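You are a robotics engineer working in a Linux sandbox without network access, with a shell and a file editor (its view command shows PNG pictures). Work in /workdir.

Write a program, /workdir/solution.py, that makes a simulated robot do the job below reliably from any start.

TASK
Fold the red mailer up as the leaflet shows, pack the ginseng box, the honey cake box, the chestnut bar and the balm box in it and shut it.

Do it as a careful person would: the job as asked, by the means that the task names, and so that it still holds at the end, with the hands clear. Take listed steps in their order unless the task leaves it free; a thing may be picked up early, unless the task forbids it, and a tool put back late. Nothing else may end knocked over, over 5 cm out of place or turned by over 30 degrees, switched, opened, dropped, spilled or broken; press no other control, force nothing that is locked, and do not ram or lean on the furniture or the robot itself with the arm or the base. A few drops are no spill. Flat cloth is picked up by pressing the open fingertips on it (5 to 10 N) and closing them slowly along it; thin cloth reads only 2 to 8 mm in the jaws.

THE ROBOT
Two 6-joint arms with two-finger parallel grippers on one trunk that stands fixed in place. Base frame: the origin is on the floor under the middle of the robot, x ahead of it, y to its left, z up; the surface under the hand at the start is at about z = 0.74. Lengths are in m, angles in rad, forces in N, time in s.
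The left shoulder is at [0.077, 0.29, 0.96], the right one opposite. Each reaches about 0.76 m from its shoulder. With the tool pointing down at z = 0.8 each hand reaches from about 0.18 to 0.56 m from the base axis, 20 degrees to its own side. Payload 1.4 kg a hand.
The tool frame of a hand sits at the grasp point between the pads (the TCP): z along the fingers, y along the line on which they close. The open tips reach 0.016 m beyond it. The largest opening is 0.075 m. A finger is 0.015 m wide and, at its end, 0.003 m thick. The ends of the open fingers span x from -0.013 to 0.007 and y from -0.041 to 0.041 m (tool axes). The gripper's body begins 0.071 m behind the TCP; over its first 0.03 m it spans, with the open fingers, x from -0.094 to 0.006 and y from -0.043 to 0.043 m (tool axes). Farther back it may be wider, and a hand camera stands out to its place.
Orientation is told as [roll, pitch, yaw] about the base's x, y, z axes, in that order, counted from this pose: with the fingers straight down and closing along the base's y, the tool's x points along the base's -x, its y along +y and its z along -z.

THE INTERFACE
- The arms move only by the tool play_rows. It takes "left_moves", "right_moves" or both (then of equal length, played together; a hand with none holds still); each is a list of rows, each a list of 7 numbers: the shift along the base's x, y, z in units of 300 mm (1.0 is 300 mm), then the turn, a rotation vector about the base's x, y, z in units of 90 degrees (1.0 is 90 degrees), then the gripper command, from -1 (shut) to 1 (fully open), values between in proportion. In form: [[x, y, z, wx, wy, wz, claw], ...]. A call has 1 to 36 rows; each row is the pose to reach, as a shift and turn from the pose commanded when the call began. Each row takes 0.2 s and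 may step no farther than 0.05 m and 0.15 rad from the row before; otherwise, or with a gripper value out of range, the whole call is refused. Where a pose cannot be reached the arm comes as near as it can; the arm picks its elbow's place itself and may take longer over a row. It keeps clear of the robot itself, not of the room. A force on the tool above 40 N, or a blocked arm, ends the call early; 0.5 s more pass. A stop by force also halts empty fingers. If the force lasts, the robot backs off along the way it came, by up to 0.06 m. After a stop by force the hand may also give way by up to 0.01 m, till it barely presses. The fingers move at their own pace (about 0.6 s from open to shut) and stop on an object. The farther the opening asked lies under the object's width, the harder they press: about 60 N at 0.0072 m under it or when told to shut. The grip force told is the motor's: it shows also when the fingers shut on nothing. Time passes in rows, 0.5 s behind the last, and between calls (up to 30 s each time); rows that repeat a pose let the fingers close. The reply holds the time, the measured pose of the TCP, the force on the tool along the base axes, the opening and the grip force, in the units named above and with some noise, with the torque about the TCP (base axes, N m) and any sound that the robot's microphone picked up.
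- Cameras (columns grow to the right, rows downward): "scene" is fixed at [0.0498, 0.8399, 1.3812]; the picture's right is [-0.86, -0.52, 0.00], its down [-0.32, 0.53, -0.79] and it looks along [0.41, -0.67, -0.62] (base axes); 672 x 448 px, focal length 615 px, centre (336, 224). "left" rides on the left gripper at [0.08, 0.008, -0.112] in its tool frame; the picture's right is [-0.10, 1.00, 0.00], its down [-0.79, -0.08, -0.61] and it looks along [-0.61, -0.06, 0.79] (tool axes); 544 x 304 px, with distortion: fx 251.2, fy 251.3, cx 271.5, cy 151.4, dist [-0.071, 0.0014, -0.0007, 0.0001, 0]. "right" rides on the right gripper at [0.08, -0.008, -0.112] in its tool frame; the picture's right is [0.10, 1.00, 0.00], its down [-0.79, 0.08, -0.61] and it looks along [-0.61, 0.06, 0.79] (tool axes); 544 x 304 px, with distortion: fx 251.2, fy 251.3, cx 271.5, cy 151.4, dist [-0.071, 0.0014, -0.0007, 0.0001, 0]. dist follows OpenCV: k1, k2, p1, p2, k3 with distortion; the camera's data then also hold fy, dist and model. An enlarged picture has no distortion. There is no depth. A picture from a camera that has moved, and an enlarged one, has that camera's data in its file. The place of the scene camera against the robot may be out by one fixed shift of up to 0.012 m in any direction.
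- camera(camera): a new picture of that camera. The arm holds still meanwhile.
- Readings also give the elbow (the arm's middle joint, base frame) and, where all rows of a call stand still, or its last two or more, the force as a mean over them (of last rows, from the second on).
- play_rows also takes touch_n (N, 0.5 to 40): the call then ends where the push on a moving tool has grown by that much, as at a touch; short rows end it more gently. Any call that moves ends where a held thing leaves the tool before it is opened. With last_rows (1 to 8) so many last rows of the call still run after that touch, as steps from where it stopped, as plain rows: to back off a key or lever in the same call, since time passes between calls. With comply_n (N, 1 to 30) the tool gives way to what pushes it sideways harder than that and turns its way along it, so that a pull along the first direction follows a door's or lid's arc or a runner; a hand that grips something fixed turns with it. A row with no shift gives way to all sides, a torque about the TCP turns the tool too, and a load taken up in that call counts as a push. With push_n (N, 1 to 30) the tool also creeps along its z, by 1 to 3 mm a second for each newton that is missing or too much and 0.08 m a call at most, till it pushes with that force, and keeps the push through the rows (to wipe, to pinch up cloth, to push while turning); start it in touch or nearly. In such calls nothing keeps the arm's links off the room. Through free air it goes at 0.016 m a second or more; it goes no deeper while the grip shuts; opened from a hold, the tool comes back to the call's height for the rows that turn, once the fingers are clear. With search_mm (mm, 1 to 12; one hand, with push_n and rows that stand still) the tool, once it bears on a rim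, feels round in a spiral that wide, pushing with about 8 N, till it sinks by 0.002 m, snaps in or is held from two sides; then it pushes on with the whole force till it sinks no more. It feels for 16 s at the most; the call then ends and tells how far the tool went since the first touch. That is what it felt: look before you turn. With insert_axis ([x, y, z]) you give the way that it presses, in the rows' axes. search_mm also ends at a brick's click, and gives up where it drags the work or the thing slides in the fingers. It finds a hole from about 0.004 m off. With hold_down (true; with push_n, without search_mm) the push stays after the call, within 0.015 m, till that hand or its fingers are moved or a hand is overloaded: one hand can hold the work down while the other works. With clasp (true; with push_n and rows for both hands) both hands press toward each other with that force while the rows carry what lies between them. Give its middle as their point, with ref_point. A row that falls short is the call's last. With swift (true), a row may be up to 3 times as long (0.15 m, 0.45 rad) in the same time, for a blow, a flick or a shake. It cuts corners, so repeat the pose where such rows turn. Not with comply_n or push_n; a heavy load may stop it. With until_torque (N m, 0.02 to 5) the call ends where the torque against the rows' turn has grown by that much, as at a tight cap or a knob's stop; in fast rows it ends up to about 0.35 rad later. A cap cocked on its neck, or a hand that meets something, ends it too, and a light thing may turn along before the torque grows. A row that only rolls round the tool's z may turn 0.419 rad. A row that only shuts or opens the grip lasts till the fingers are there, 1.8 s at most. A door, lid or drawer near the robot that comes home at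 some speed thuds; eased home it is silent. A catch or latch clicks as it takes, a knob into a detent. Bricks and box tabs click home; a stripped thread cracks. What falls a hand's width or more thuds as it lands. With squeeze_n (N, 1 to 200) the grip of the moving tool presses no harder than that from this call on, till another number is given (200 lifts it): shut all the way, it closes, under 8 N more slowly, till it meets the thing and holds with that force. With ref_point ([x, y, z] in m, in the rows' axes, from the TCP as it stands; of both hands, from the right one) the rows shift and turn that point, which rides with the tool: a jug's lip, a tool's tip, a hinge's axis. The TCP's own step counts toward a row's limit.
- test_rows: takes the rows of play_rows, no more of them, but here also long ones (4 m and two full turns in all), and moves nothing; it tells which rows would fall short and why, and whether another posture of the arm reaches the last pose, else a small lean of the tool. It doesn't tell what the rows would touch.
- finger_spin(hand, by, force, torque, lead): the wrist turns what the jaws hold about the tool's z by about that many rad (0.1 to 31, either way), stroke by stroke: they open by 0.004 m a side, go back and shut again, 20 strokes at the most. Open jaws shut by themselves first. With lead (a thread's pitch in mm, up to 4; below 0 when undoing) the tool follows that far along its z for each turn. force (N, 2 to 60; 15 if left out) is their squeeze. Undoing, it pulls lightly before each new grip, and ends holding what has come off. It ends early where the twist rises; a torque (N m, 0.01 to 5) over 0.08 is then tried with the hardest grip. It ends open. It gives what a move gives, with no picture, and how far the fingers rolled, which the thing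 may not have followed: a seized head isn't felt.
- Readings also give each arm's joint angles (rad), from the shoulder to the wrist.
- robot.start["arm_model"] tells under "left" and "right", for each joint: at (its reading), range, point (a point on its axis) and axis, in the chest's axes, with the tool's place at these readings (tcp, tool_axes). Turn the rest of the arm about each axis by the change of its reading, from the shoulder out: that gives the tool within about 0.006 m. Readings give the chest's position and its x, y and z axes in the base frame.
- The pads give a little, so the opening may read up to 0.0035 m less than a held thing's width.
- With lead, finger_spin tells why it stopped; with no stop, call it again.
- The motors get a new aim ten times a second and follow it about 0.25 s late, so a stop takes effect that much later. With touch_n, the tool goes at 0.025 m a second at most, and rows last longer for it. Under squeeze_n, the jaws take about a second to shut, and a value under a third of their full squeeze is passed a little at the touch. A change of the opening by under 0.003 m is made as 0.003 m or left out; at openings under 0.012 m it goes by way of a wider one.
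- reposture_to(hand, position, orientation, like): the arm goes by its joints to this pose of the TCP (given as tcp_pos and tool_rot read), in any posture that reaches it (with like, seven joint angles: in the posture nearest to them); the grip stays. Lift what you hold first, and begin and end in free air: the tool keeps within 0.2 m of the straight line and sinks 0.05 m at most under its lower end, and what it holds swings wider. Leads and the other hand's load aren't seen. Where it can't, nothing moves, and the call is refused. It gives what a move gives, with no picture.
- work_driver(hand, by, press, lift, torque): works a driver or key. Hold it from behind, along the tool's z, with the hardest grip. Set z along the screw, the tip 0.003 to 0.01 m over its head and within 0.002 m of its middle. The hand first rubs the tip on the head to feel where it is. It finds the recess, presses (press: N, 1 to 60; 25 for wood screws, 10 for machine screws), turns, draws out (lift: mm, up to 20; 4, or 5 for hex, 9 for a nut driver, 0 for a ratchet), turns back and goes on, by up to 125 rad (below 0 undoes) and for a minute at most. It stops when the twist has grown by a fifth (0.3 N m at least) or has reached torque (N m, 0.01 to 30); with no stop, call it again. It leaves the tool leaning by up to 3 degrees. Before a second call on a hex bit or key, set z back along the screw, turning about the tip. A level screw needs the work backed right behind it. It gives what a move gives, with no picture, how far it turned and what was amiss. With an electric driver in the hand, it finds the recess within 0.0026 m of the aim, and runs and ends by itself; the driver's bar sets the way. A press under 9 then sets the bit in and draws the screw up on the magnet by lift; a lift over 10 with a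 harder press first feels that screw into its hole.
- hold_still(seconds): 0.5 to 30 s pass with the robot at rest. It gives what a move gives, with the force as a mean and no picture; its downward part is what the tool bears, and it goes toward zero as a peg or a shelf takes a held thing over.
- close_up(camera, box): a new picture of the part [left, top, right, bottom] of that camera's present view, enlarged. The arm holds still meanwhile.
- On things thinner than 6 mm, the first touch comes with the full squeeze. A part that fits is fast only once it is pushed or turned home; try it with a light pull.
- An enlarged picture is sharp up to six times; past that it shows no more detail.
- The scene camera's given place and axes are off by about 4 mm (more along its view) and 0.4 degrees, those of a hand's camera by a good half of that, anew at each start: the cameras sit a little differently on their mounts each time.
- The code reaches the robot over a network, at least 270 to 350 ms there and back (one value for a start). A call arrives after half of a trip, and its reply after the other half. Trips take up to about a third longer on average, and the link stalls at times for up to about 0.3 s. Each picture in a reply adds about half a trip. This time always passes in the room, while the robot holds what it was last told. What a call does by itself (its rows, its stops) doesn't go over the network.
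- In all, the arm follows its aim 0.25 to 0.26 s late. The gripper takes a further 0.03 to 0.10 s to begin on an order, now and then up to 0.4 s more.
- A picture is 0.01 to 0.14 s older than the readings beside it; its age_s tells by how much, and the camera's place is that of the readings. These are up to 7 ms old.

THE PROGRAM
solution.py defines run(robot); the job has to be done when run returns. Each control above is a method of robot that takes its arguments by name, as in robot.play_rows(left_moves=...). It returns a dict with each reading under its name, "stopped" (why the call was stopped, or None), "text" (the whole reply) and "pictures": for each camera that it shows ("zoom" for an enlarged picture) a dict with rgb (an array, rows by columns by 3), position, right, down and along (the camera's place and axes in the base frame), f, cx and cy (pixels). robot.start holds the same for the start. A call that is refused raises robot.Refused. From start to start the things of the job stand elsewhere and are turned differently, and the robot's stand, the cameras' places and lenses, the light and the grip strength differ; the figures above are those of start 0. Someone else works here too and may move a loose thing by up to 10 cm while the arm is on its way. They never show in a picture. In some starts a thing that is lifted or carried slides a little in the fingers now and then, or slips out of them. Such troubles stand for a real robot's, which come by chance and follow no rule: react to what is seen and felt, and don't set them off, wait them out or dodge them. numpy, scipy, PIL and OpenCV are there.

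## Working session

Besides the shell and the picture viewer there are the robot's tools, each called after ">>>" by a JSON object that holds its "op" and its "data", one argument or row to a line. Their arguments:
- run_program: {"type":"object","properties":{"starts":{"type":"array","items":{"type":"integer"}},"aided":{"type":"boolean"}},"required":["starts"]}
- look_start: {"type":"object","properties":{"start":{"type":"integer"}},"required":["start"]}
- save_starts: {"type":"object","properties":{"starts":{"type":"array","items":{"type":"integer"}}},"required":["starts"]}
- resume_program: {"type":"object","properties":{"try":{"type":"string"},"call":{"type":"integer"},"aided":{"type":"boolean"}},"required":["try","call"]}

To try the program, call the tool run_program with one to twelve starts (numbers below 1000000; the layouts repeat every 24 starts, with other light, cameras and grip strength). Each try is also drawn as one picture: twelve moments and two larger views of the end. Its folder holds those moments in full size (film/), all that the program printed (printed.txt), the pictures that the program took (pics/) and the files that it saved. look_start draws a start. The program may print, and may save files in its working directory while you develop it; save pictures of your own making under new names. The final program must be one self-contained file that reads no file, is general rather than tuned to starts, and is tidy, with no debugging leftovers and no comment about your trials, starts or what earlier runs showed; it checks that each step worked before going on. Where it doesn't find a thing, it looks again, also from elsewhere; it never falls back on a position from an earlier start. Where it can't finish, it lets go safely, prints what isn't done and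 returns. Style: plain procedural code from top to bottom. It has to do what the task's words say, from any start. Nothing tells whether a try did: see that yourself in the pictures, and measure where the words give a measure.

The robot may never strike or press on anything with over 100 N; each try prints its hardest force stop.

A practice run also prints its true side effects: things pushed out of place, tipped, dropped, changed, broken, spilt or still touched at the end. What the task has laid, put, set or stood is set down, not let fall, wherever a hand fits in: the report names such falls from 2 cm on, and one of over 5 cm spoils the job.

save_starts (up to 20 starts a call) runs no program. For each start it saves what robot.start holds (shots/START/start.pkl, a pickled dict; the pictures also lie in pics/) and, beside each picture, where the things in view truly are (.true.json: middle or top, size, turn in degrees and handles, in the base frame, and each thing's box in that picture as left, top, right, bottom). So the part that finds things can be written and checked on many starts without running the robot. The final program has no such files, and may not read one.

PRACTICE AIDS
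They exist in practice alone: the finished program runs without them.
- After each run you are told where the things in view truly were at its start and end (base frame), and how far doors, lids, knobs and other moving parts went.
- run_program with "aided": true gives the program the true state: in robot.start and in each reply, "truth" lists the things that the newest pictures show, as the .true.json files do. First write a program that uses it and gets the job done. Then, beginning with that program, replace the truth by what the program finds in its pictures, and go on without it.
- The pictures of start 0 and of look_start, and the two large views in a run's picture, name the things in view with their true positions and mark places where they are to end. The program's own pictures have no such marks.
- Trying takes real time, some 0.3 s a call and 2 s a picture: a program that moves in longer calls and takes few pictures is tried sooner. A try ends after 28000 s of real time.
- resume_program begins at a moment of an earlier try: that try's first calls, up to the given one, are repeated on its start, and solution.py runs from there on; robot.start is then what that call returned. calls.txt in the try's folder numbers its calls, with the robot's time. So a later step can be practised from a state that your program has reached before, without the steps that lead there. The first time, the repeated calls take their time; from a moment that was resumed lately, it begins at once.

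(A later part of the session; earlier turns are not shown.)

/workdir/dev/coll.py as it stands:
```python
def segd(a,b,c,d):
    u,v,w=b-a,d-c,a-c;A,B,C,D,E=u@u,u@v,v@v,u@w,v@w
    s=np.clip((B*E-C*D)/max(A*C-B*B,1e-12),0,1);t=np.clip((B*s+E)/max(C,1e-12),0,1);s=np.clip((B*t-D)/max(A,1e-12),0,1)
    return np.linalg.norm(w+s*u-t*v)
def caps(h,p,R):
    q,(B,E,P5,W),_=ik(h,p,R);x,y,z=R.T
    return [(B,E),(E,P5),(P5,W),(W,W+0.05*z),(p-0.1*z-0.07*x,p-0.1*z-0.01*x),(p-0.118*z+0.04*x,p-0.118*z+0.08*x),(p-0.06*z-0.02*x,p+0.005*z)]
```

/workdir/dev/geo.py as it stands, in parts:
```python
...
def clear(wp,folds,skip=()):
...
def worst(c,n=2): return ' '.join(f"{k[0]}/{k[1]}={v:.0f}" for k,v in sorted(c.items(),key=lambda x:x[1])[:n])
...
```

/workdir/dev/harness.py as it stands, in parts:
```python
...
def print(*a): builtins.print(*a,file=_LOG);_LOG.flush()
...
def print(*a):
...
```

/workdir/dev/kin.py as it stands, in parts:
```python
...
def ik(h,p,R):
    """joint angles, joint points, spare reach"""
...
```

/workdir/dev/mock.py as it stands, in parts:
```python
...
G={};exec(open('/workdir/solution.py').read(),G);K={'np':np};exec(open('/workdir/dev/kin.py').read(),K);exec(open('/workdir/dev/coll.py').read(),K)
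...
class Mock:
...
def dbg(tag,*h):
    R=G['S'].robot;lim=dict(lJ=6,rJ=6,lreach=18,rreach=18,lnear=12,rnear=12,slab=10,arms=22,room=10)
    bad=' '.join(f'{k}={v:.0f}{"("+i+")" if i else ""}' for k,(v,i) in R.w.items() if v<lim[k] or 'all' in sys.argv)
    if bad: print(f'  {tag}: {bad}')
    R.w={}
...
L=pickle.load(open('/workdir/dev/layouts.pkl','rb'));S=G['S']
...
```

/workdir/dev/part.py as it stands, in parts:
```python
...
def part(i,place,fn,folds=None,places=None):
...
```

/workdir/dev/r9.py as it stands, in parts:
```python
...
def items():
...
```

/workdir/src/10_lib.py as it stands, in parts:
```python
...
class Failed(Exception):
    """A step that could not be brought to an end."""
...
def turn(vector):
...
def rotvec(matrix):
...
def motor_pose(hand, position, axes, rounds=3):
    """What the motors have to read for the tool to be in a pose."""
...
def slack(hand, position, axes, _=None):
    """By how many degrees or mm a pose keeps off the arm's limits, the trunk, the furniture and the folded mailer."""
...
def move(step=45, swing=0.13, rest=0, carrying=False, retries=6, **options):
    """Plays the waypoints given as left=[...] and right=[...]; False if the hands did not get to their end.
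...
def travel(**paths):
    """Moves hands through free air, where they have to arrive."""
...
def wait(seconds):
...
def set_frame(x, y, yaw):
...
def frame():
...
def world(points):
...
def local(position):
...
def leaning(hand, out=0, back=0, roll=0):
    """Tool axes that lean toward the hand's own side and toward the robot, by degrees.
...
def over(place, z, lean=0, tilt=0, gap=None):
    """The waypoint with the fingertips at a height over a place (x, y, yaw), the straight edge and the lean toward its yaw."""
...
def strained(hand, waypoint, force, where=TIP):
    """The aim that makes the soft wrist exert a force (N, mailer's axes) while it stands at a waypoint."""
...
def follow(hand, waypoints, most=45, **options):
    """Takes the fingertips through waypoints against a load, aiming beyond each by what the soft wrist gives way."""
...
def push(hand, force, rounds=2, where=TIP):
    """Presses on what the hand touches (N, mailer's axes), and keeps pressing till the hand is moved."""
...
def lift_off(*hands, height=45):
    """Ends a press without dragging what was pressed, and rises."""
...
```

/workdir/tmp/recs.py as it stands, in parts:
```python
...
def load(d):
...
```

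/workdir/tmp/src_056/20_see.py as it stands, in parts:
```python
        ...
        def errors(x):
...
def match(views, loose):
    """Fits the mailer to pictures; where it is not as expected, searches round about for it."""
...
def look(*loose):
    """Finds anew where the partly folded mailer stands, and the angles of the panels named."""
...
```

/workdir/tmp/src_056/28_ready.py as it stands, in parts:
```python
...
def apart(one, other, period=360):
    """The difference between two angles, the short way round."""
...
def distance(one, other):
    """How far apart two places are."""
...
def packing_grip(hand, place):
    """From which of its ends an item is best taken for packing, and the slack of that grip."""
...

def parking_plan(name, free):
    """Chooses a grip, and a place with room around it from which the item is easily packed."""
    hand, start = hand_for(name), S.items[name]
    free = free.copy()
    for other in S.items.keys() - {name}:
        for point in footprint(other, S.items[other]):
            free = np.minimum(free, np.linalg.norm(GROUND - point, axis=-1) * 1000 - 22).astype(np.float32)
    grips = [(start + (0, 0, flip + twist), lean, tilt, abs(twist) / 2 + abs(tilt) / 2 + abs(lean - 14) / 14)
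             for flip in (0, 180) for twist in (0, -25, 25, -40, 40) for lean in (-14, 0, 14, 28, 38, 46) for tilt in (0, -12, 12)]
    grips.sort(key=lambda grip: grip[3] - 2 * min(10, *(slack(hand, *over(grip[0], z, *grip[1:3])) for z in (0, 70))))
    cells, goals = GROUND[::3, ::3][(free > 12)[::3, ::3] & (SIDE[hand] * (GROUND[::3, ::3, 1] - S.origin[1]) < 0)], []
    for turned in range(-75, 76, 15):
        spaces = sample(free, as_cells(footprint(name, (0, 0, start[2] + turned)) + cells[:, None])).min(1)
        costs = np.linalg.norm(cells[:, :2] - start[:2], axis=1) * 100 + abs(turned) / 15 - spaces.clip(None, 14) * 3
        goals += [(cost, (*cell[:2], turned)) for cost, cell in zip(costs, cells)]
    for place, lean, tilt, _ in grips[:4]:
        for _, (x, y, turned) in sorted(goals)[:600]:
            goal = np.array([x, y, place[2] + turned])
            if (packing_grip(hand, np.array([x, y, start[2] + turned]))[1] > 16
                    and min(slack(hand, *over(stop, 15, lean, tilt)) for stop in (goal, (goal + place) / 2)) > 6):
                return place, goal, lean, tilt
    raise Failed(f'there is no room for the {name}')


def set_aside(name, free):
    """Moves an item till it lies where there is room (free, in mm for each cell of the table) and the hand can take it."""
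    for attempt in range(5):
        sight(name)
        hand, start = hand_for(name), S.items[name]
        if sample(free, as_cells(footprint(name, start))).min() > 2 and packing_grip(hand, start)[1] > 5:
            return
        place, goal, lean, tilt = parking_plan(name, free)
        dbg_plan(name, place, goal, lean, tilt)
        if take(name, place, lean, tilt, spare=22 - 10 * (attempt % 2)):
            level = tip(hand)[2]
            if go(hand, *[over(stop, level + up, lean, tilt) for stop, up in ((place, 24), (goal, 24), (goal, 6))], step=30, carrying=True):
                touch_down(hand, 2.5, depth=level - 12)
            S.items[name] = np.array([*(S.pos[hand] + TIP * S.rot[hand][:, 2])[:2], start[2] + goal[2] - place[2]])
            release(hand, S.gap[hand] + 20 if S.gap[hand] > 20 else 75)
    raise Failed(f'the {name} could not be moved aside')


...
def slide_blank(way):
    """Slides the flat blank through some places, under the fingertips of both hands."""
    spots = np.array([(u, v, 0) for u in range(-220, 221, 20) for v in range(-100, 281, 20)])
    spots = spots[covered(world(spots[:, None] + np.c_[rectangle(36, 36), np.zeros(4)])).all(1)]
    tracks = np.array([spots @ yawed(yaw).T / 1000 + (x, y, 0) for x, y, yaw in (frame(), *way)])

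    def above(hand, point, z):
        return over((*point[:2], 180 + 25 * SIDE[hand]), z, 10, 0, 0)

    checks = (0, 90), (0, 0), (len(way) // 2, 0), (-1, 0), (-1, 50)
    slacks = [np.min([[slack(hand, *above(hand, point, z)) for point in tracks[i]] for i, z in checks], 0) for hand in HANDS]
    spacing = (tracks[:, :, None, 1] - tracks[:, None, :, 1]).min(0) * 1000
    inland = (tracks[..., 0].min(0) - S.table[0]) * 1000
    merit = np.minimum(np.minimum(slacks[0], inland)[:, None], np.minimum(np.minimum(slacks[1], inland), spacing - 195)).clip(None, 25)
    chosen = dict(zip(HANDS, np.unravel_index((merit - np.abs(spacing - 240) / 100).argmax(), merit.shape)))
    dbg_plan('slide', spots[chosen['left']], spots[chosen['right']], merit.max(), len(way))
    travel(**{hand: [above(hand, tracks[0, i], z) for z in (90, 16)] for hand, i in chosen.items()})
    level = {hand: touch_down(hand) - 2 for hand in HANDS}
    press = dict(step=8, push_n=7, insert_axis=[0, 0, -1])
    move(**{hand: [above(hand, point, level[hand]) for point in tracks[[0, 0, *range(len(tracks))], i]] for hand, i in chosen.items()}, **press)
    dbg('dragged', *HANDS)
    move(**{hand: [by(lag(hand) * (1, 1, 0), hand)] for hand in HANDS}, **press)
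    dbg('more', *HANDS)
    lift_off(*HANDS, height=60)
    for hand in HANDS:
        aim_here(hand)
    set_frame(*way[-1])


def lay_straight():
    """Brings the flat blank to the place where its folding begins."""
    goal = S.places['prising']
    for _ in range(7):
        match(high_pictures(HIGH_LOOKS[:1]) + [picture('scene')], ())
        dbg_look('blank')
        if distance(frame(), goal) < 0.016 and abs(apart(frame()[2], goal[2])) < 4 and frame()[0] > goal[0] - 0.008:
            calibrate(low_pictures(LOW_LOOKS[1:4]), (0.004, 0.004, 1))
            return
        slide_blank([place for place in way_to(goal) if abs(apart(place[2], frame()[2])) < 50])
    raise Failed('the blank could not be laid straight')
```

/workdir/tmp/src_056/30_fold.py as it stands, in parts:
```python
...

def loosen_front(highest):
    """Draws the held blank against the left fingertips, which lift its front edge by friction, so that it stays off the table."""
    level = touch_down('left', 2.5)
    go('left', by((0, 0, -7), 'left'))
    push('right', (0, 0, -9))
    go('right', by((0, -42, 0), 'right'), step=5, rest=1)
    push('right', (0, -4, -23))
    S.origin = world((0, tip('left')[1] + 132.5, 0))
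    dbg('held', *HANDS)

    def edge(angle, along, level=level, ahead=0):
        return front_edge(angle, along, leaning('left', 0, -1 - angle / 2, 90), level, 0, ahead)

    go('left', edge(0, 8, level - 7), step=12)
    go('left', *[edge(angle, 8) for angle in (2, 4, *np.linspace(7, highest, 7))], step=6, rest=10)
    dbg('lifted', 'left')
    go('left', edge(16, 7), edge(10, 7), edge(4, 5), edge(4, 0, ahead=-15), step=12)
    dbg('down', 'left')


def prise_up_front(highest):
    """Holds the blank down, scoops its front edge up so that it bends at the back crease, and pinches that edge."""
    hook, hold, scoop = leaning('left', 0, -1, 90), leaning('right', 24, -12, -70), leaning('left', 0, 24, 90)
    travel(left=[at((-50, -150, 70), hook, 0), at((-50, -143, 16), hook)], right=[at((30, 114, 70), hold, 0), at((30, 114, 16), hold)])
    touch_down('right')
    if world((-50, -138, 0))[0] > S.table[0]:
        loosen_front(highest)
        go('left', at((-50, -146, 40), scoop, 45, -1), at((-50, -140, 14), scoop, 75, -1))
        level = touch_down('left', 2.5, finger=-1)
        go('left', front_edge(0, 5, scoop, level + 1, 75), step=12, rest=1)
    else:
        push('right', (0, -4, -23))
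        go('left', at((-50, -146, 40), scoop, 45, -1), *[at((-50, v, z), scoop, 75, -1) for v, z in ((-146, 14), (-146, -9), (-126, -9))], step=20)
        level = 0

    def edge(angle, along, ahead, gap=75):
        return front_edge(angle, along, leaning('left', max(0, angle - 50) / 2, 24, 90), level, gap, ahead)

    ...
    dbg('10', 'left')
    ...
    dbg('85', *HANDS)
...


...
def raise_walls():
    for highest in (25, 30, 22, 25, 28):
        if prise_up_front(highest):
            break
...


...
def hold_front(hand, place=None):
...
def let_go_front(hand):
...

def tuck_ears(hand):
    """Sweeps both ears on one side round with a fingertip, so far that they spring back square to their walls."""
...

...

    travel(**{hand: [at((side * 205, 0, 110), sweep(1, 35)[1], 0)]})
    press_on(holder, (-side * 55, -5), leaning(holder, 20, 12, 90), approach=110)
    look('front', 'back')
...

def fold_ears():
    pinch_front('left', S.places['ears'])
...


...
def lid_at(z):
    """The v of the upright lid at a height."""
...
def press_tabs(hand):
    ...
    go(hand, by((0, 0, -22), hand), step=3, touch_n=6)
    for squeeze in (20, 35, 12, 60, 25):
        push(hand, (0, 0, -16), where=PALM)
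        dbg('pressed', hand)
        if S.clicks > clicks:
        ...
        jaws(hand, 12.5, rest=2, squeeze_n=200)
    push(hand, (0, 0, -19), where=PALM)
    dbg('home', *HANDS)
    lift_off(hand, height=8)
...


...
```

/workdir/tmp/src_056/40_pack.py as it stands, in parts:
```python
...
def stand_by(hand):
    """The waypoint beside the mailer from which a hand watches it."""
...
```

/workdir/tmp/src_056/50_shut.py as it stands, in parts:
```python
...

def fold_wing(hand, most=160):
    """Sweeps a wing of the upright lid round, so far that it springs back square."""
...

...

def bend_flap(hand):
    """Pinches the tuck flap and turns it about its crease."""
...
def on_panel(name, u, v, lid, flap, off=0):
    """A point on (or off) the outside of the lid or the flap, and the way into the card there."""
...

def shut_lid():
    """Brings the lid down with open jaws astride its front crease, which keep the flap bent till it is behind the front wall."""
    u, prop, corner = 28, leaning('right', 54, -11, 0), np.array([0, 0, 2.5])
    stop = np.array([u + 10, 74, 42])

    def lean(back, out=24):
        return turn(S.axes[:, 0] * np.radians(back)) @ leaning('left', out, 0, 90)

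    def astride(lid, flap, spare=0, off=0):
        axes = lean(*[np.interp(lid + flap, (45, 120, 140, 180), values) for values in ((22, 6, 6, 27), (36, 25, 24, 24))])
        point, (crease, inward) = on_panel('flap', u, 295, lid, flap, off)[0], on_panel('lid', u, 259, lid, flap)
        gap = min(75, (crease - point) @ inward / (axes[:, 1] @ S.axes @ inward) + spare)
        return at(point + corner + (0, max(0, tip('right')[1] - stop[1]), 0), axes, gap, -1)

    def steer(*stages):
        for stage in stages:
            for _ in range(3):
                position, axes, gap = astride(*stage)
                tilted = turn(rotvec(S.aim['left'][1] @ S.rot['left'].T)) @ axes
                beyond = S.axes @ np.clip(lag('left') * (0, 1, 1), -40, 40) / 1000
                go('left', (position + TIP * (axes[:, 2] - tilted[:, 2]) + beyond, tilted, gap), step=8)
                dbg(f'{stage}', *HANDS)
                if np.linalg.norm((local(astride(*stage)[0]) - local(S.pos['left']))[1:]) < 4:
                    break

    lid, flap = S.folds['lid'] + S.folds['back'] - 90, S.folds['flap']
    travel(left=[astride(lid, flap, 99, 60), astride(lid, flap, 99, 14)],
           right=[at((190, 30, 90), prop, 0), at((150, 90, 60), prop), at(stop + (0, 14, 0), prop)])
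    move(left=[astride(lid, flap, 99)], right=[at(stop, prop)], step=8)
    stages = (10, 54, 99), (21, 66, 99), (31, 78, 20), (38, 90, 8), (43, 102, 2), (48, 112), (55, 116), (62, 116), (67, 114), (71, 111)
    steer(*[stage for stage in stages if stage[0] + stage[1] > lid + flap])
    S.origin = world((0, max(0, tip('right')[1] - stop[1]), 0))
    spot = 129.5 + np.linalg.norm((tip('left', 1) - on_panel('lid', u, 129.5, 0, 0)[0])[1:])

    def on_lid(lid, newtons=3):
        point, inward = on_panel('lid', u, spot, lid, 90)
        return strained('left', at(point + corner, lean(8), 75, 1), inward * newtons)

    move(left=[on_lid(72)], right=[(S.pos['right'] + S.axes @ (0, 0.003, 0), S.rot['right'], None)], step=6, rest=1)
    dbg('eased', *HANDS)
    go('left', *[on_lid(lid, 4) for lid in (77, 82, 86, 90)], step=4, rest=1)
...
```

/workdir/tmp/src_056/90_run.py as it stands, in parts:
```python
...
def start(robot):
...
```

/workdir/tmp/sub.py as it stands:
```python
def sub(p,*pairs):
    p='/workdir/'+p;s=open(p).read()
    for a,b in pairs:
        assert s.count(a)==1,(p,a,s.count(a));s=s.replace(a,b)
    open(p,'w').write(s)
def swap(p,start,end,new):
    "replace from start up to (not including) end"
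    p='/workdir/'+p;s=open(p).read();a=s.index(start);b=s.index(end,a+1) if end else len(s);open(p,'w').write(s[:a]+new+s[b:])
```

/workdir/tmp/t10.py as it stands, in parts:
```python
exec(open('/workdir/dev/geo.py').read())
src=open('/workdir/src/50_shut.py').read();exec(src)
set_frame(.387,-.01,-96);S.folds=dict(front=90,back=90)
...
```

```bash
cd /workdir && python3 - <<'E'
exec(open('tmp/sub.py').read())
sub('src/30_fold.py',
('def loosen_front(highest):','def loosen_front(newtons, back):'),
("leaning('left', 0, -1 - angle / 2, 90), level, 0, ahead)","leaning('left', 0, back - angle / 2, 90), level, 0, ahead)"),
("""    go('left', edge(0, 8, level - 7), step=12)
    go('left', *[edge(angle, 8) for angle in (2, 4, *np.linspace(7, highest, 7))], step=6, rest=10)
    dbg('lifted', 'left')
""","""    go('left', edge(0, newtons, level - 7), step=12)
    go('left', *[edge(angle, newtons) for angle in (2, 4, *range(7, 27, 3))], step=6, rest=10)
    dbg(f'lifted {newtons} {back}', 'left')
"""),
('def prise_up_front(highest):','def prise_up_front(newtons, back):'),
("hook, hold, scoop = leaning('left', 0, -1, 90), leaning('right', 24, -12, -70),","hook, hold, scoop = leaning('left', 0, back, 90), leaning('right', 32, -5, -72),"),
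("right=[at((30, 114, 70), hold, 0), at((30, 114, 16), hold)])","right=[at((30, 115, 70), hold, 0), at((30, 115, 16), hold)])"),
("        loosen_front(highest)\n","        loosen_front(newtons, back)\n"),
("""    for highest in (25, 30, 22, 25, 28):
        if prise_up_front(highest):""","""    for newtons, back in ((8, -1), (9, -2), (7, 0), (9.5, 1), (8, -3), (7, -2), (9, 0), (8, 1), (8, -1)):
        if prise_up_front(newtons, back):"""),
("""    for squeeze in (20, 35, 12, 60, 25):
        push(hand, (0, 0, -16), where=PALM)
""","""    for squeeze, down in ((20, 13), (35, 7), (12, 13), (60, 6), (25, 13), (15, 7), (30, 14), (10, 6), (45, 12), (20, 8)):
        push(hand, (0, 0, -down), 1, PALM)
"""),
("    push(hand, (0, 0, -19), where=PALM)\n","    push(hand, (0, 0, -15), 1, PALM)\n"))
sub('src/28_ready.py',
("""    chosen = dict(zip(HANDS, np.unravel_index((merit - np.abs(spacing - 240) / 100).argmax(), merit.shape)))
""","""    merit += np.linalg.norm(spots[:, None] - spots, axis=-1) / 20
    chosen = dict(zip(HANDS, np.unravel_index(merit.argmax(), merit.shape)))
"""),
("""    for _ in range(7):
        match(high""","""    for leeway in (1, 1, 1, 1, 1.5, 1.5, 2, 2):
        match(high"""),
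("""        if distance(frame(), goal) < 0.016 and abs(apart(frame()[2], goal[2])) < 4 and frame()[0] > goal[0] - 0.008:
""","""        if max(distance(frame(), goal) / 0.016, abs(apart(frame()[2], goal[2])) / 4, (goal[0] - frame()[0]) / 0.008) < leeway:
"""))
swap('src/50_shut.py','def fold_wing(','def bend_flap','''def fold_wing(hand, most):
    """Sweeps a wing of the upright lid round, so far that it springs back square, and looks at it from the front."""
    side, hinge = SIDE[hand], lid_at(123)
    leans = {-25: (60, 13, 12), 0: (65, 15, 14), 45: (62, 18, 14), 90: (53, 23, 4), 125: (27, 55, 2), 165: (24, 58, 0)}

    def sweep(angle, newtons=0):
        radius, lid_gives = np.interp(angle, (0, 90, 160), (46, 40, 42)), 2.8 * newtons * max(0, cos(angle))
        point = (side * (97.5 + radius * cos(angle) + 7 * sin(angle)), hinge - radius * sin(angle) - lid_gives, 123)
        lean = [np.interp(angle, list(leans), values) for values in zip(*leans.values())]
        return strained(hand, at(point, leaning(hand, *lean), 0), (-side * newtons * sin(angle), -newtons * cos(angle), 0))

    axes, behind = sweep(-25)[1], hinge + 34 - min(0, S.folds[hand + ' wing'])
    go(hand, *[at((side * u, v, 132), axes, 0) for u, v in ((205, 20), (185, behind), (140, behind))])
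    go(hand, sweep(-15), *[sweep(angle, 3.2) for angle in (0, 15, 30, 45)], step=10)
    dbg('45', hand)
    go(hand, *[sweep(angle, 3.2) for angle in (60, 75, 90)], step=10)
    dbg('90', hand)
    go(hand, *[sweep(angle, 3.2) for angle in (105, 122)], step=10)
    dbg('122', hand)
    follow(hand, [sweep(angle) for angle in (140, most - 3, most)], 20, step=10)
    wait(8)
    dbg('held', hand)
    go(hand, *[sweep(angle) for angle in (135, 110, 95, 80, 65)], step=20)
    go(hand, at((side * 150, -25, 140), sweep(65)[1]), at((side * 80, -30, 130), leaning(hand, 14, 25, 0)))
    S.folds[hand + ' wing'] = 80
    look('lid', hand + ' wing')
    go(hand, at((side * 185, -25, 140), sweep(65)[1]))


''')
swap('src/50_shut.py','def shut_lid','ZZZ' and None,'''def shut_lid():
    """Brings the lid down with open jaws astride its front crease, which keep the flap bent till it is behind the front wall."""
    u, prop, corner = 28, leaning('right', 54, -11, 0), np.array([0, 0, 2.5])
    stop = np.array([u + 10, 74, 42])

    def lean(back, out=24):
        return turn(S.axes[:, 0] * np.radians(back)) @ leaning('left', out, 0, 90)

    def astride(lid, flap, spare=0, off=0):
        axes = lean(*[np.interp(lid + flap, (45, 120, 140, 180), values) for values in ((22, 6, 6, 27), (36, 25, 24, 24))])
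        point, (crease, inward) = on_panel('flap', u, 295, lid, flap, off)[0], on_panel('lid', u, 259, lid, flap)
        gap = min(75, (crease - point) @ inward / (axes[:, 1] @ S.axes @ inward) + spare)
        return at(point + corner + (0, max(0, tip('right')[1] - stop[1]), 0), axes, gap, -1)

    def steer(*stages):
        """False if the wings bear on the side walls, so that the lid pushes the hand back."""
        for stage in stages:
            for _ in range(3):
                position, axes, gap = astride(*stage)
                tilted = turn(rotvec(S.aim['left'][1] @ S.rot['left'].T)) @ axes
                beyond = S.axes @ np.clip(lag('left') * (0, 1, 1), -40, 40) / 1000
                go('left', (position + TIP * (axes[:, 2] - tilted[:, 2]) + beyond, tilted, gap), step=8)
                dbg(f'{stage}', *HANDS)
                if lag('left')[1] < -18:
                    return False
                if np.linalg.norm((local(astride(*stage)[0]) - local(S.pos['left']))[1:]) < 4:
                    break
        return True

    def press_home():
        spot = 129.5 + np.linalg.norm((tip('left', 1) - on_panel('lid', u, 129.5, 0, 0)[0])[1:])

        def on_lid(lid, newtons):
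            point, inward = on_panel('lid', u, spot, lid, 90)
            return strained('left', at(point + corner, lean(8), 75, 1), inward * newtons)

        move(left=[on_lid(72, 3)], right=[(S.pos['right'] + S.axes @ (0, 0.003, 0), S.rot['right'], None)], step=6, rest=1)
        dbg('eased', *HANDS)
        go('left', *[on_lid(lid, 4) for lid in (77, 82, 86, 90)], step=4, rest=1)
        dbg('down', 'left')
        if tip('left', 1)[2] < 82:
            for newtons in (8, 14):
                push('left', (0, 0, -newtons), rounds=3)
            wait(15)
            dbg('pressed', 'left')
            return True

    lid, flap = S.folds['lid'] + S.folds['back'] - 90, S.folds['flap']
    travel(left=[astride(lid, flap, 99, 60), astride(lid, flap, 99, 14)],
           right=[at((190, 30, 90), prop, 0), at((150, 90, 60), prop), at(stop + (0, 14, 0), prop)])
    move(left=[astride(lid, flap, 99)], right=[at(stop, prop)], step=8)
    stages = (10, 54, 99), (21, 66, 99), (31, 78, 20), (38, 90, 8), (43, 102, 2), (48, 112), (55, 116), (62, 116), (67, 114), (71, 111)
    entered = steer(*[stage for stage in stages if stage[0] + stage[1] > lid + flap])
    S.origin = world((0, max(0, tip('right')[1] - stop[1]), 0))
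    S.folds.update({'lid': 90, 'flap': 90} if entered and press_home() else {'lid': 25, 'flap': 55})
    go('left', (S.pos['left'], S.rot['left'], 75))
    lift_off('left', height=max(40, 200 - tip('left')[2]))
    go('right', by((0, 14, 0), 'right'), at((150, 90, 60), prop), at((190, 30, 120), prop))
    travel(left=[by((-100, -20, 0), 'left'), stand_by('left')], right=[stand_by('right')])
    look('lid', 'flap')


def fold_wings_and_flap():
    for hand in reversed(HANDS):
        travel(**{hand: [at((SIDE[hand] * 205, 20, 132), leaning(hand, 60, 13, 12), 0)]})
        hold_front(OTHER[hand], S.places['lid'])
        look('lid', hand + ' wing')
        for most in (160, 165, 168):
            fold_wing(hand, most)
            if S.folds[hand + ' wing'] > 83:
                break
        if S.folds[hand + ' wing'] < 70:
            raise Failed(f'the {hand} wing of the lid does not stay bent')
        if hand == 'left' and S.folds.get('flap', 0) < 30:
            bend_flap(hand)
        let_go_front(OTHER[hand])


def shut():
    for _ in range(4):
        travel(right=[at((210, -20, 150), leaning('right', 30, 0, 0), 0)])
        look('lid', 'flap')
        shut_lid()
        if S.folds['lid'] > 80:
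            return
        if S.folds['lid'] < 24:
            fold_wings_and_flap()
    raise Failed('the lid does not stay shut')
''')
E
cat dev/full.py; (./b.sh dev/full.py 1 4 6 17 off=-6.5 > tmp/m1.txt &  sleep 3; python3 dev/mock.py 0 3 10 14 off=6.5 > tmp/m2.txt 2>&1; wait); cat tmp/m1.txt tmp/m2.txt
```

```text
layout 1
  survey: lJ=1(j4) rJ=1(j4)
  under: rreach=9
  pass2: rreach=11
  ear: arms=9(52)
  ear: arms=12(25)
  (10, 54, 99): lreach=17
  time 973 cpu 28 [ 420.  -20. -102.] [ 378.  -20. -100.]
layout 4
  survey: lJ=1(j4) rJ=1(j4)
  under: rreach=9
  pass2: rreach=11
  ear: arms=9(52)
  ear: arms=12(25)
  (10, 54, 99): lreach=17
  time 978 cpu 24 [ 435.  -20. -102.] [ 378.  -20. -100.]
layout 6
  survey: lJ=1(j4) rJ=1(j4)
  under: rreach=-6
  pass2: rreach=-5
  ear: arms=9(52)
  ear: arms=11(25)
  deep: arms=22(24)
  Stopped: there is no room for the balm box. Not done: packing the items, folding the wings and the tuck flap, shutting the lid
  time 613 cpu 26 [ 412.  -20. -102.] [ 394.  -20. -100.]
layout 17
  survey: lJ=1(j4) rJ=1(j4)
  Stopped: there is no room for the balm box. Not done: laying the blank straight, raising the front and back walls, folding the ears in, folding and locking the side walls, packing the items, folding the wings and the tuck flap, shutting the lid
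  time 66 cpu 13 [ 439.  -20. -102.] [ 378.  -20. -100.]
layout 0
  survey: lJ=1(j6) rnear=6 rJ=1(j6)
  == get_ready t141: rnear=4
  10: slab=-2(l2)
  120: lnear=2
  ear: lnear=11
  120: lnear=-36
  120: rnear=-5
  carried: lnear=-12
  gripped: lnear=7
  carried: lnear=-3
  carried: rnear=12
  carried: rnear=1
  bent: lnear=-39
  let go: lnear=-31
  time 1039 cpu 40 [ 400.  -60. -102.] [ 378.  -20. -100.]
layout 3
  survey: lnear=7 lJ=1(j6) rJ=1(j6)
  == get_ready t73: rnear=6
  120: lnear=2
  ear: lnear=11
  120: lnear=-36
  120: rnear=-5
  carried: lnear=-15
  carried: lnear=10
  carried: rnear=12
  carried: rnear=12
  bent: lnear=-39
  let go: lnear=-31
  time 973 cpu 22 [ 420.  -20. -102.] [ 378.  -20. -100.]
layout 10
  survey: lJ=1(j6) rnear=11 rJ=1(j6)
  == get_ready t78: rnear=4
  10: slab=-1(l2)
  120: lnear=2
  ear: lnear=11
  120: lnear=-36
  120: rnear=-5
  carried: lnear=10
  carried: lnear=10
  gripped: rnear=-40
  carried: rnear=-30
  carried: rnear=12
  bent: lnear=-39
  let go: lnear=-31
  time 1005 cpu 20 [ 400.  -45. -102.] [ 378.  -20. -100.]
layout 14
  survey: lnear=11 lJ=1(j6) rnear=9 rJ=1(j6)
  == get_ready t93: rnear=6
  120: lnear=2
  ear: lnear=11
  120: lnear=-36
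  120: rnear=-5
  carried: lnear=10
  carried: lnear=-7
  carried: rnear=12
  carried: rnear=12
  bent: lnear=-39
  let go: lnear=-31
  time 992 cpu 21 [ 420.  -20. -102.] [ 378.  -20. -100.]
```

```bash
cd /workdir && cat > tmp/p2.py <<'E'
exec(open('/workdir/dev/part.py').read())
import sys
for off in(-6.5,0):
  for h in G['HANDS']: S.errors[h][3]=np.radians(off)
  for i in range(24):
    lay=L[i];S.table,S.easel,S.items,S.folds=lay['table'],lay['easel'],{n:p.copy() for n,p in lay['items'].items()},{};G['set_frame'](*lay['blank'])
    o=[]
    for n,p in S.items.items():
        h=G['hand_for'](n)
        best=max(min(G['slack'](h,*G['over'](p+(0,0,f+t),z,l,ti)) for z in(0,70)) for f in(0,180) for t in(0,-25,25) for l in(0,14,28,38,46) for ti in(0,-12,12))
        pk=G['packing_grip'](h,p)[1]
        if best<8: o.append(f"{n[:4]}{np.round(p*(1e3,1e3,1))} best{best:.0f} pack{pk:.0f}")
    if o: print(off,i,round(S.table[0]*1e3),*o)
E
python3 tmp/p2.py
```

```text
(no output)
```

```bash
cd /workdir && cat > tmp/p2.py <<'E'
exec(open('/workdir/dev/part.py').read())
import sys
off=-6.5
for h in G['HANDS']: S.errors[h][3]=np.radians(off)
lay=L[17];S.table,S.easel,S.items,S.folds=lay['table'],lay['easel'],{n:p.copy() for n,p in lay['items'].items()},{};G['set_frame'](*lay['blank'])
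print(np.round(S.table,3),S.easel,{n:np.round(p,3) for n,p in S.items.items()})
for y in(-.2,-.25,-.3,-.35,-.4,-.45,-.5):
    print(y,[[round(G['packing_grip']('right',np.array([x,y,a]))[1]) for a in(0,45,90,135)] for x in(.3,.35,.4,.45,.5,.55)])
E
python3 tmp/p2.py; python3 - <<'E'
import pickle,numpy as np
L=pickle.load(open('/workdir/dev/layouts.pkl','rb'))
for i in range(24): print(i,round(L[i]['table'][0]*1e3),[ (n[:2],*np.round(p*(1e3,1e3,1)).astype(int).tolist()) for n,p in L[i]['items'].items()])
E
```

```text
[ 0.3  0.8 -0.4  0.7] (np.float64(0.6360000000000005), np.float64(0.238000000000001)) {'ginseng box': array([ 0.4,  0.4, 25. ]), 'honey cake box': array([  0.5,   0.4, -94. ]), 'chestnut bar': array([  0.4,  -0.2, 101. ]), 'balm box': array([  0.6,  -0.2, -19. ])}
-0.2 [[-20, 19, 43, 20], [29, 69, 41, 48], [71, 68, 39, 50], [67, 62, 35, 46], [61, 56, 26, 40], [54, 47, 1, 29]]
-0.25 [[-21, 18, 32, 19], [29, 68, 31, 57], [73, 66, 31, 56], [69, 61, 30, 52], [63, 54, 23, 46], [56, 46, 1, 37]]
-0.3 [[-22, 18, 19, 18], [28, 65, 16, 63], [74, 62, 18, 60], [70, 58, 19, 56], [64, 52, 16, 50], [57, 43, -4, 42]]
-0.35 [[-21, 19, 26, 18], [29, 60, 26, 67], [73, 58, 27, 64], [69, 54, 27, 59], [64, 48, 21, 53], [56, 40, -1, 45]]
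-0.4 [[-20, 20, 38, 19], [29, 52, 36, 69], [72, 53, 35, 67], [68, 49, 34, 62], [62, 43, 25, 55], [55, 34, 1, 47]]
-0.45 [[-18, 22, 49, 21], [31, 44, 46, 70], [69, 46, 44, 68], [65, 43, 37, 63], [60, 37, 27, 56], [52, 20, -1, 47]]
-0.5 [[-17, 23, 58, 23], [32, 36, 53, 72], [65, 40, 46, 68], [61, 36, 38, 62], [56, 29, 28, 55], [43, -2, -9, 40]]
0 176 [('gi', 359, 316, -20), ('ho', 338, 445, 140), ('ch', 307, -317, 8), ('ba', 469, -316, 74)]
1 224 [('gi', 338, 414, 51), ('ho', 509, 345, -76), ('ch', 357, -369, 150), ('ba', 644, -298, -138)]
2 180 [('gi', 423, 474, 144), ('ho', 345, 336, 105), ('ch', 325, -359, 124), ('ba', 556, -227, -12)]
3 228 [('gi', 495, 322, -164), ('ho', 333, 414, 158), ('ch', 457, -370, -7), ('ba', 566, -268, -164)]
4 280 [('gi', 336, 356, 108), ('ho', 514, 486, -152), ('ch', 524, -254, -3), ('ba', 578, -348, 5)]
5 232 [('gi', 296, 407, 102), ('ho', 452, 342, 100), ('ch', 638, -144, 173), ('ba', 618, -306, 162)]
6 324 [('gi', 532, 359, -130), ('ho', 616, 180, 103), ('ch', 490, -419, 160), ('ba', 649, -443, 120)]
7 232 [('gi', 333, 462, 101), ('ho', 482, 386, -125), ('ch', 478, -203, -138), ('ba', 652, -196, -88)]
8 180 [('gi', 409, 498, 3), ('ho', 459, 327, 115), ('ch', 420, -255, -152), ('ba', 544, -379, 41)]
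9 228 [('gi', 297, 290, 129), ('ho', 500, 316, 163), ('ch', 397, -380, -159), ('ba', 519, -280, -86)]
10 180 [('gi', 344, 227, 100), ('ho', 451, 382, -119), ('ch', 463, -451, -48), ('ba', 256, -371, 132)]
11 176 [('gi', 255, 469, -37), ('ho', 356, 359, 47), ('ch', 302, -294, 62), ('ba', 413, -261, 11)]
12 180 [('gi', 244, 278, 104), ('ho', 438, 292, -36), ('ch', 364, -455, 127), ('ba', 479, -441, -108)]
13 232 [('gi', 357, 380, 17), ('ho', 482, 359, -44), ('ch', 397, -418, -82), ('ba', 484, -366, -136)]
14 228 [('gi', 350, 323, 115), ('ho', 474, 348, -3), ('ch', 419, -356, -17), ('ba', 591, -282, -93)]
15 228 [('gi', 488, 276, 34), ('ho', 358, 439, 168), ('ch', 373, -432, -118), ('ba', 530, -423, -53)]
16 224 [('gi', 523, 196, 108), ('ho', 329, 297, -70), ('ch', 352, -452, 134), ('ba', 618, -332, -4)]
17 284 [('gi', 366, 396, 25), ('ho', 534, 432, -94), ('ch', 434, -227, 101), ('ba', 629, -208, -19)]
18 176 [('gi', 324, 300, 167), ('ho', 441, 139, 179), ('ch', 555, -375, -54), ('ba', 381, -444, 13)]
19 216 [('gi', 438, 355, 163), ('ho', 377, 483, 61), ('ch', 383, -370, -20), ('ba', 575, -296, 93)]
20 176 [('gi', 347, 351, 80), ('ho', 468, 516, -122), ('ch', 498, -319, 132), ('ba', 276, -256, -83)]
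21 224 [('gi', 427, 235, 92), ('ho', 430, 117, 77), ('ch', 300, -512, -127), ('ba', 609, -532, -45)]
22 180 [('gi', 293, 123, 70), ('ho', 411, 70, 15), ('ch', 255, -498, -170), ('ba', 465, -553, -112)]
23 176 [('gi', 355, 356, 90), ('ho', 354, 199, -59), ('ch', 264, -462, 177), ('ba', 574, -396, -15)]
```

```bash
cd /workdir && cat > tmp/p2.py <<'E'
exec(open('/workdir/dev/part.py').read())
import inspect
src=open('/workdir/src/28_ready.py').read();a=src.index('def parking_plan');b=src.index('def set_aside')
exec(src[a:b].replace("    raise Failed(f'there","""    import builtins
    for place, lean, tilt, _ in grips[:4]:
        builtins.print(np.round(place,3),lean,tilt,round(min(slack(hand,*over(place,z,lean,tilt)) for z in(0,70))),len(goals))
        for c, (x, y, turned) in sorted(goals)[:600:100]:
            goal = np.array([x, y, place[2] + turned])
            builtins.print('   ',round(c),np.round(goal*(1e3,1e3,1)),round(packing_grip(hand, np.array([x, y, start[2] + turned]))[1]),[round(slack(hand, *over(stop, 15, lean, tilt))) for stop in (goal, (goal + place) / 2)])
    raise Failed(f'there"""),G)
M['OFF'][0]=-6.5
for i in(17,6):
    lay=M['lay']=L[i];S.table=None;S.pressing={};R=Mock(*lay['blank']);G['run'](R)
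E
python3 tmp/p2.py 2>&1 | cut -c1-200
```

```text
  survey: lJ=1(j4) rJ=1(j4)
[  0.6  -0.2 161. ] 38 0 22 6534
    -37 [ 644. -250.  176.] -16 [32, 32]
    -32 [ 704. -250.  146.] -92 [-54, -12]
    -31 [ 716. -226.  191.] -88 [-40, -1]
    -30 [ 728. -274.  161.] -101 [-57, -13]
    -29 [ 632. -286.  236.] -35 [-5, 44]
    -28 [ 740. -286.  161.] -112 [-67, -18]
[  0.6  -0.2 161. ] 46 0 51 6534
    -37 [ 644. -250.  176.] -16 [63, 61]
    -32 [ 704. -250.  146.] -92 [-30, 13]
    -31 [ 716. -226.  191.] -88 [-10, 29]
    -30 [ 728. -274.  161.] -101 [-28, 15]
    -29 [ 632. -286.  236.] -35 [12, 74]
    -28 [ 740. -286.  161.] -112 [-39, 10]
[  0.6  -0.2 161. ] 28 12 10 6534
    -37 [ 644. -250.  176.] -16 [-1, 9]
    -32 [ 704. -250.  146.] -92 [-53, -17]
    -31 [ 716. -226.  191.] -88 [-87, -31]
    -30 [ 728. -274.  161.] -101 [-76, -29]
    -29 [ 632. -286.  236.] -35 [-73, -9]
    -28 [ 740. -286.  161.] -112 [-88, -34]
[  0.6  -0.2 161. ] 38 12 47 6534
    -37 [ 644. -250.  176.] -16 [40, 48]
    -32 [ 704. -250.  146.] -92 [-22, 16]
    -31 [ 716. -226.  191.] -88 [-44, 9]
    -30 [ 728. -274.  161.] -101 [-39, 8]
    -29 [ 632. -286.  236.] -35 [-48, 33]
    -28 [ 740. -286.  161.] -112 [-50, 3]
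  Stopped: there is no room for the balm box. Not done: laying the blank straight, raising the front and back walls, folding the ears in, folding and locking the side walls, packing the items, folding
  survey: lJ=1(j4) rJ=1(j4)
[  0.6  -0.4 120. ] 46 12 27 19382
    -41 [ 644. -442.  120.] -53 [36, 33]
    -38 [ 680. -442.  105.] -107 [-30, 2]
    -37 [ 668. -454.   75.] -133 [-104, -27]
    -36 [ 668. -466.   75.] -137 [-104, -27]
    -35 [ 680. -478.   90.] -132 [-69, -14]
    -35 [ 596. -394.  120.] -3 [65, 58]
[  0.6  -0.4 120. ] 38 12 8 19382
    -41 [ 644. -442.  120.] -53 [19, 16]
    -38 [ 680. -442.  105.] -107 [-39, -11]
    -37 [ 668. -454.   75.] -133 [-92, -31]
    -36 [ 668. -466.   75.] -137 [-92, -31]
    -35 [ 680. -478.   90.] -132 [-70, -24]
    -35 [ 596. -394.  120.] -3 [65, 42]
[  0.6  -0.4 145. ] 46 0 33 19382
    -41 [ 644. -442.  145.] -53 [42, 39]
    -38 [ 680. -442.  130.] -107 [-16, 12]
    -37 [ 668. -454.  100.] -133 [-75, -9]
    -36 [ 668. -466.  100.] -137 [-75, -9]
    -35 [ 680. -478.  115.] -132 [-48, -1]
    -35 [ 596. -394.  145.] -3 [84, 65]
[  0.6  -0.4 145. ] 38 12 23 19382
    -41 [ 644. -442.  145.] -53 [33, 30]
    -38 [ 680. -442.  130.] -107 [-8, 11]
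    -37 [ 668. -454.  100.] -133 [-36, 6]
    -36 [ 668. -466.  100.] -137 [-37, 5]
    -35 [ 680. -478.  115.] -132 [-28, 4]
    -35 [ 596. -394.  145.] -3 [80, 58]
  Stopped: there is no room for the balm box. Not done: packing the items, folding the wings and the tuck flap, shutting the lid
```

```bash
cd /workdir && python3 - <<'E'
exec(open('tmp/sub.py').read())
sub('src/28_ready.py',
("""    cells, goals = GROUND[::3, ::3][(free > 12)[::3, ::3] & (SIDE[hand] * (GROUND[::3, ::3, 1] - S.origin[1]) < 0)], []
""","""    in_reach = (SIDE[hand] * (GROUND[..., 1] - S.origin[1]) < 0) & (np.hypot(GROUND[..., 0] - 0.06, np.abs(GROUND[..., 1]) - 0.3) < 0.53)
    cells, goals = GROUND[::3, ::3][(in_reach & (free > 12))[::3, ::3]], []
"""),("sorted(goals)[:600]","sorted(goals)[:900]"))
E
cat > tmp/p3.py <<'E'
exec(open('/workdir/dev/part.py').read())
src=open('/workdir/src/30_fold.py').read();a=src.index('def tuck_ears');b=src.index('def fold_ears')
for h in G['HANDS']: S.errors[h][3]=np.radians(-6.5)
for spot,lean in (('55, -5','20, 12, 90'),('62, -5','20, 12, 90'),('55, -5','25, 12, 90'),('60, -5','24, 12, 90')):
    exec(src[a:b].replace('55, -5',spot).replace('20, 12, 90',lean),G)
    for h in G['HANDS']: print(spot,lean,end=' ');part(1,(.366,-.01,-86),lambda:G['tuck_ears'](h))
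E
cat src/*.py dev/harness.py dev/which.py dev/full.py > solution.py; python3 tmp/p3.py; cat > tmp/h2.py <<'E'
exec(open('/workdir/dev/geo.py').read())
set_frame(.366,-.01,-86)
for u,out in((55,20),(60,24),(55,25),(62,20)):
    print(u,out,worst(clear(at((u,-5,3),leaning('right',out,12,90),0),{'front':77,'back':82,'right front ear':0,'right back ear':0},('base','table')),3),'|',worst(clear(at((u,-5,3),leaning('right',out,12,90),0),{'front':77,'back':82,'right front ear':90,'right back ear':88},('base','table')),3))
E
python3 tmp/h2.py
```

```text
55, -5 20, 12, 90 1 [366. -10. -86.] lnear=15 lJ=19(j6) lreach=113 room=55(lhand) slab=50(l2) rnear=142 rJ=17(j4) rreach=123 arms=9(52)
55, -5 20, 12, 90 1 [366. -10. -86.] lnear=149 lJ=14(j4) lreach=133 room=189(r2) slab=75(r5) rnear=44 rJ=15(j4) rreach=50 arms=12(25)
62, -5 20, 12, 90 1 [366. -10. -86.] lnear=15 lJ=19(j6) lreach=113 room=55(lhand) slab=50(l2) rnear=139 rJ=17(j4) rreach=123 arms=16(52)
62, -5 20, 12, 90 1 [366. -10. -86.] lnear=144 lJ=14(j4) lreach=133 room=189(r2) slab=75(r5) rnear=44 rJ=15(j4) rreach=50 arms=19(25)
55, -5 25, 12, 90 1 [366. -10. -86.] lnear=15 lJ=19(j6) lreach=113 room=55(lhand) slab=50(l2) rnear=132 rJ=17(j4) rreach=123 arms=26(52)
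55, -5 25, 12, 90 1 [366. -10. -86.] lnear=134 lJ=14(j4) lreach=133 room=189(r2) slab=75(r5) rnear=44 rJ=15(j4) rreach=50 arms=29(25)
60, -5 24, 12, 90 1 [366. -10. -86.] lnear=15 lJ=19(j6) lreach=113 room=55(lhand) slab=50(l2) rnear=131 rJ=17(j4) rreach=123 arms=27(52)
60, -5 24, 12, 90 1 [366. -10. -86.] lnear=134 lJ=14(j4) lreach=133 room=189(r2) slab=75(r5) rnear=44 rJ=15(j4) rreach=50 arms=31(25)
55 20 body/front=18 body/right front ear=24 s+/front=40 | body/right front ear=16 s+/right front ear=16 body/front=18
60 24 body/front=17 body/right front ear=18 f+/right outer=37 | body/right front ear=6 s+/right front ear=6 s-/right front ear=10
55 25 body/front=17 body/right front ear=19 s+/front=40 | body/right front ear=8 s+/right front ear=9 s-/right front ear=14
62 20 body/front=18 body/right front ear=20 f+/right outer=36 | s+/right front ear=10 body/right front ear=10 s-/right front ear=13
```

```bash
cd /workdir && python3 - <<'E'
exec(open('tmp/sub.py').read())
sub('src/30_fold.py',("leaning(holder, 20, 12, 90)","leaning(holder, 23, 12, 90)"))
sub('dev/mock.py',("lim=dict(lJ=6,rJ=6,lreach=18,rreach=18,lnear=12,rnear=12,","lim=dict(lJ=6,rJ=6,lreach=12,rreach=12,lnear=-99,rnear=-99,"),("if bad: print","if bad and tag!='survey': print"))
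E
cat src/*.py dev/harness.py dev/which.py dev/full.py > solution.py; (python3 dev/mock.py 0 2 4 6 9 11 13 17 18 20 21 22 23 off=-6 > tmp/m1.txt 2>&1 &  python3 dev/mock.py 0 2 4 6 9 11 13 17 18 20 21 22 23 off=6 > tmp/m2.txt 2>&1; wait); for f in tmp/m1.txt tmp/m2.txt; do tr '\n' ' ' < $f | sed 's/layout/\n/g; s/  */ /g; s/\[[^]]*\]//g' | cut -c1-260; done
```

```text
 0 under: rreach=11 120: room=-8(lhand) ear: arms=21(52) 45: room=2(lhand) 45: room=2(lhand) 45: room=2(lhand) time 1038 cpu 43   
 2 under: rreach=11 ear: arms=21(52) time 995 cpu 30   
 4 under: rreach=11 ear: arms=21(52) time 979 cpu 28   
 6 under: rreach=-4 pass2: rreach=-4 ear: arms=20(52) 45: lJ=5(j4) lreach=5 45: lJ=5(j4) lreach=5 45: lJ=5(j4) lreach=5 pinched: lJ=0(j4) (10, 54, 99): lreach=-9 time 971 cpu 30   
 9 under: rreach=11 ear: arms=21(52) time 996 cpu 32   
 11 under: rreach=11 120: room=9(lhand) ear: arms=21(52) time 1030 cpu 27   
 13 under: rreach=11 ear: arms=21(52) time 957 cpu 34   
 17 under: rreach=11 ear: arms=21(52) time 1011 cpu 37   
 18 under: rJ=2(j4) rreach=-4 pass2: rreach=7 ear: arms=21(52) time 1009 cpu 27   
 20 under: rreach=11 ear: arms=21(52) time 1027 cpu 33   
 21 dragged: lJ=1(j4) lreach=-7 lifted 8 -1: lJ=2(j4) lreach=11 85: lreach=-0 pinched: lreach=10 under: rreach=7 pass2: rreach=11 ear: arms=21(52) time 1012 cpu 32   
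 22 under: rJ=0(j4) rreach=-8 pass2: rreach=4 ear: arms=21(52) time 1040 cpu 43   
 23 under: rreach=11 ear: arms=21(52) time 1006 cpu 31   

 0 10: slab=-1(l2) time 1040 cpu 42   
 2 10: slab=-1(l2) time 996 cpu 28   
 4 time 979 cpu 28   
 6 10: slab=2(l2) time 974 cpu 31   
 9 10: slab=8(l2) time 1001 cpu 33   
 11 10: slab=-1(l2) time 1016 cpu 23   
 13 time 958 cpu 32   
 17 time 1012 cpu 38   
 18 10: slab=-2(l2) time 1009 cpu 27   
 20 dragged: rJ=6(j6) 10: slab=-1(l2) time 1028 cpu 31   
 21 time 1003 cpu 29   
 22 10: slab=-2(l2) time 1048 cpu 41   
 23 10: slab=-1(l2) time 1006 cpu 35   
```

```bash
cd /workdir && cat > tmp/h3.py <<'E'
exec(open('/workdir/dev/geo.py').read())
for h in HANDS: S.errors[h][3]=np.radians(-6)
def page(angle, radius, u=78, out=50, back=0,behind=8):
    point = (u, 66.5 + radius * cos(angle) + behind * sin(angle), radius * sin(angle) - behind * cos(angle))
    return at(point, leaning('right', out, back, 0), 0)
for place in ((.378,-.02,-100),(.394,-.02,-100),(.378,-.07,-100)):
  set_frame(*place)
  for back in(0,10):
    print(place,back,[round(ik('right',*motor_pose('right',*page(*a,back=back)[:2]))[2]*1e3) for a in ((15,130,200,56),(13,130,78,56),(25,148,78,56),(40,160,78,56),(55,160,78,56),(70,150,78,54))])
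for back in(0,10):
    for a in ((13,130,78,56),(25,148,78,56),(40,160,78,56),(55,160,78,56),(70,150,78,54)):
        print(back,a,worst(clear(page(*a,back=back),{'front':82,'back':max(35,a[0])},(('f','lid'),)),3))
E
python3 tmp/h3.py; python3 dev/mock.py 18 22 2>&1 | tail
```

```text
(0.378, -0.02, -100) 0 [11, 21, 13, 20, 46, 81]
(0.378, -0.02, -100) 10 [41, 49, 41, 49, 75, 110]
(0.394, -0.02, -100) 0 [-4, 5, -4, 4, 30, 65]
(0.394, -0.02, -100) 10 [26, 33, 25, 33, 59, 94]
(0.378, -0.07, -100) 0 [-11, 12, 3, 11, 37, 72]
(0.378, -0.07, -100) 10 [19, 41, 33, 41, 66, 102]
0 (13, 130, 78, 56) body/right wing=-1 s+/right wing=-1 s-/right wing=13
0 (25, 148, 78, 56) s+/right wing=-1 s-/right wing=0 body/right wing=3
0 (40, 160, 78, 56) s+/lid=-1 s-/right wing=-1 s+/right wing=-1
0 (55, 160, 78, 56) s+/right wing=-1 s-/right wing=-1 s+/lid=-1
0 (70, 150, 78, 54) s-/right wing=-1 s+/right wing=-0 s-/lid=-0
10 (13, 130, 78, 56) body/right wing=-1 s+/right wing=-1 s-/right wing=8
10 (25, 148, 78, 56) s+/right wing=-1 s-/right wing=-0 body/right wing=1
10 (40, 160, 78, 56) s+/right wing=-1 s-/right wing=-1 s+/lid=0
10 (55, 160, 78, 56) s+/lid=-1 s+/right wing=-1 s-/lid=-1
10 (70, 150, 78, 54) s+/right wing=-1 s-/right wing=-1 s+/lid=-1
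layout 18
  10: slab=6(l2)
  time 1009 cpu 32 [ 400.  -85. -102.] [ 378.  -55. -100.]
layout 22
  10: slab=6(l2)
  under: rreach=8
  time 1038 cpu 40 [ 400. -100. -102.] [ 378.  -65. -100.]
```

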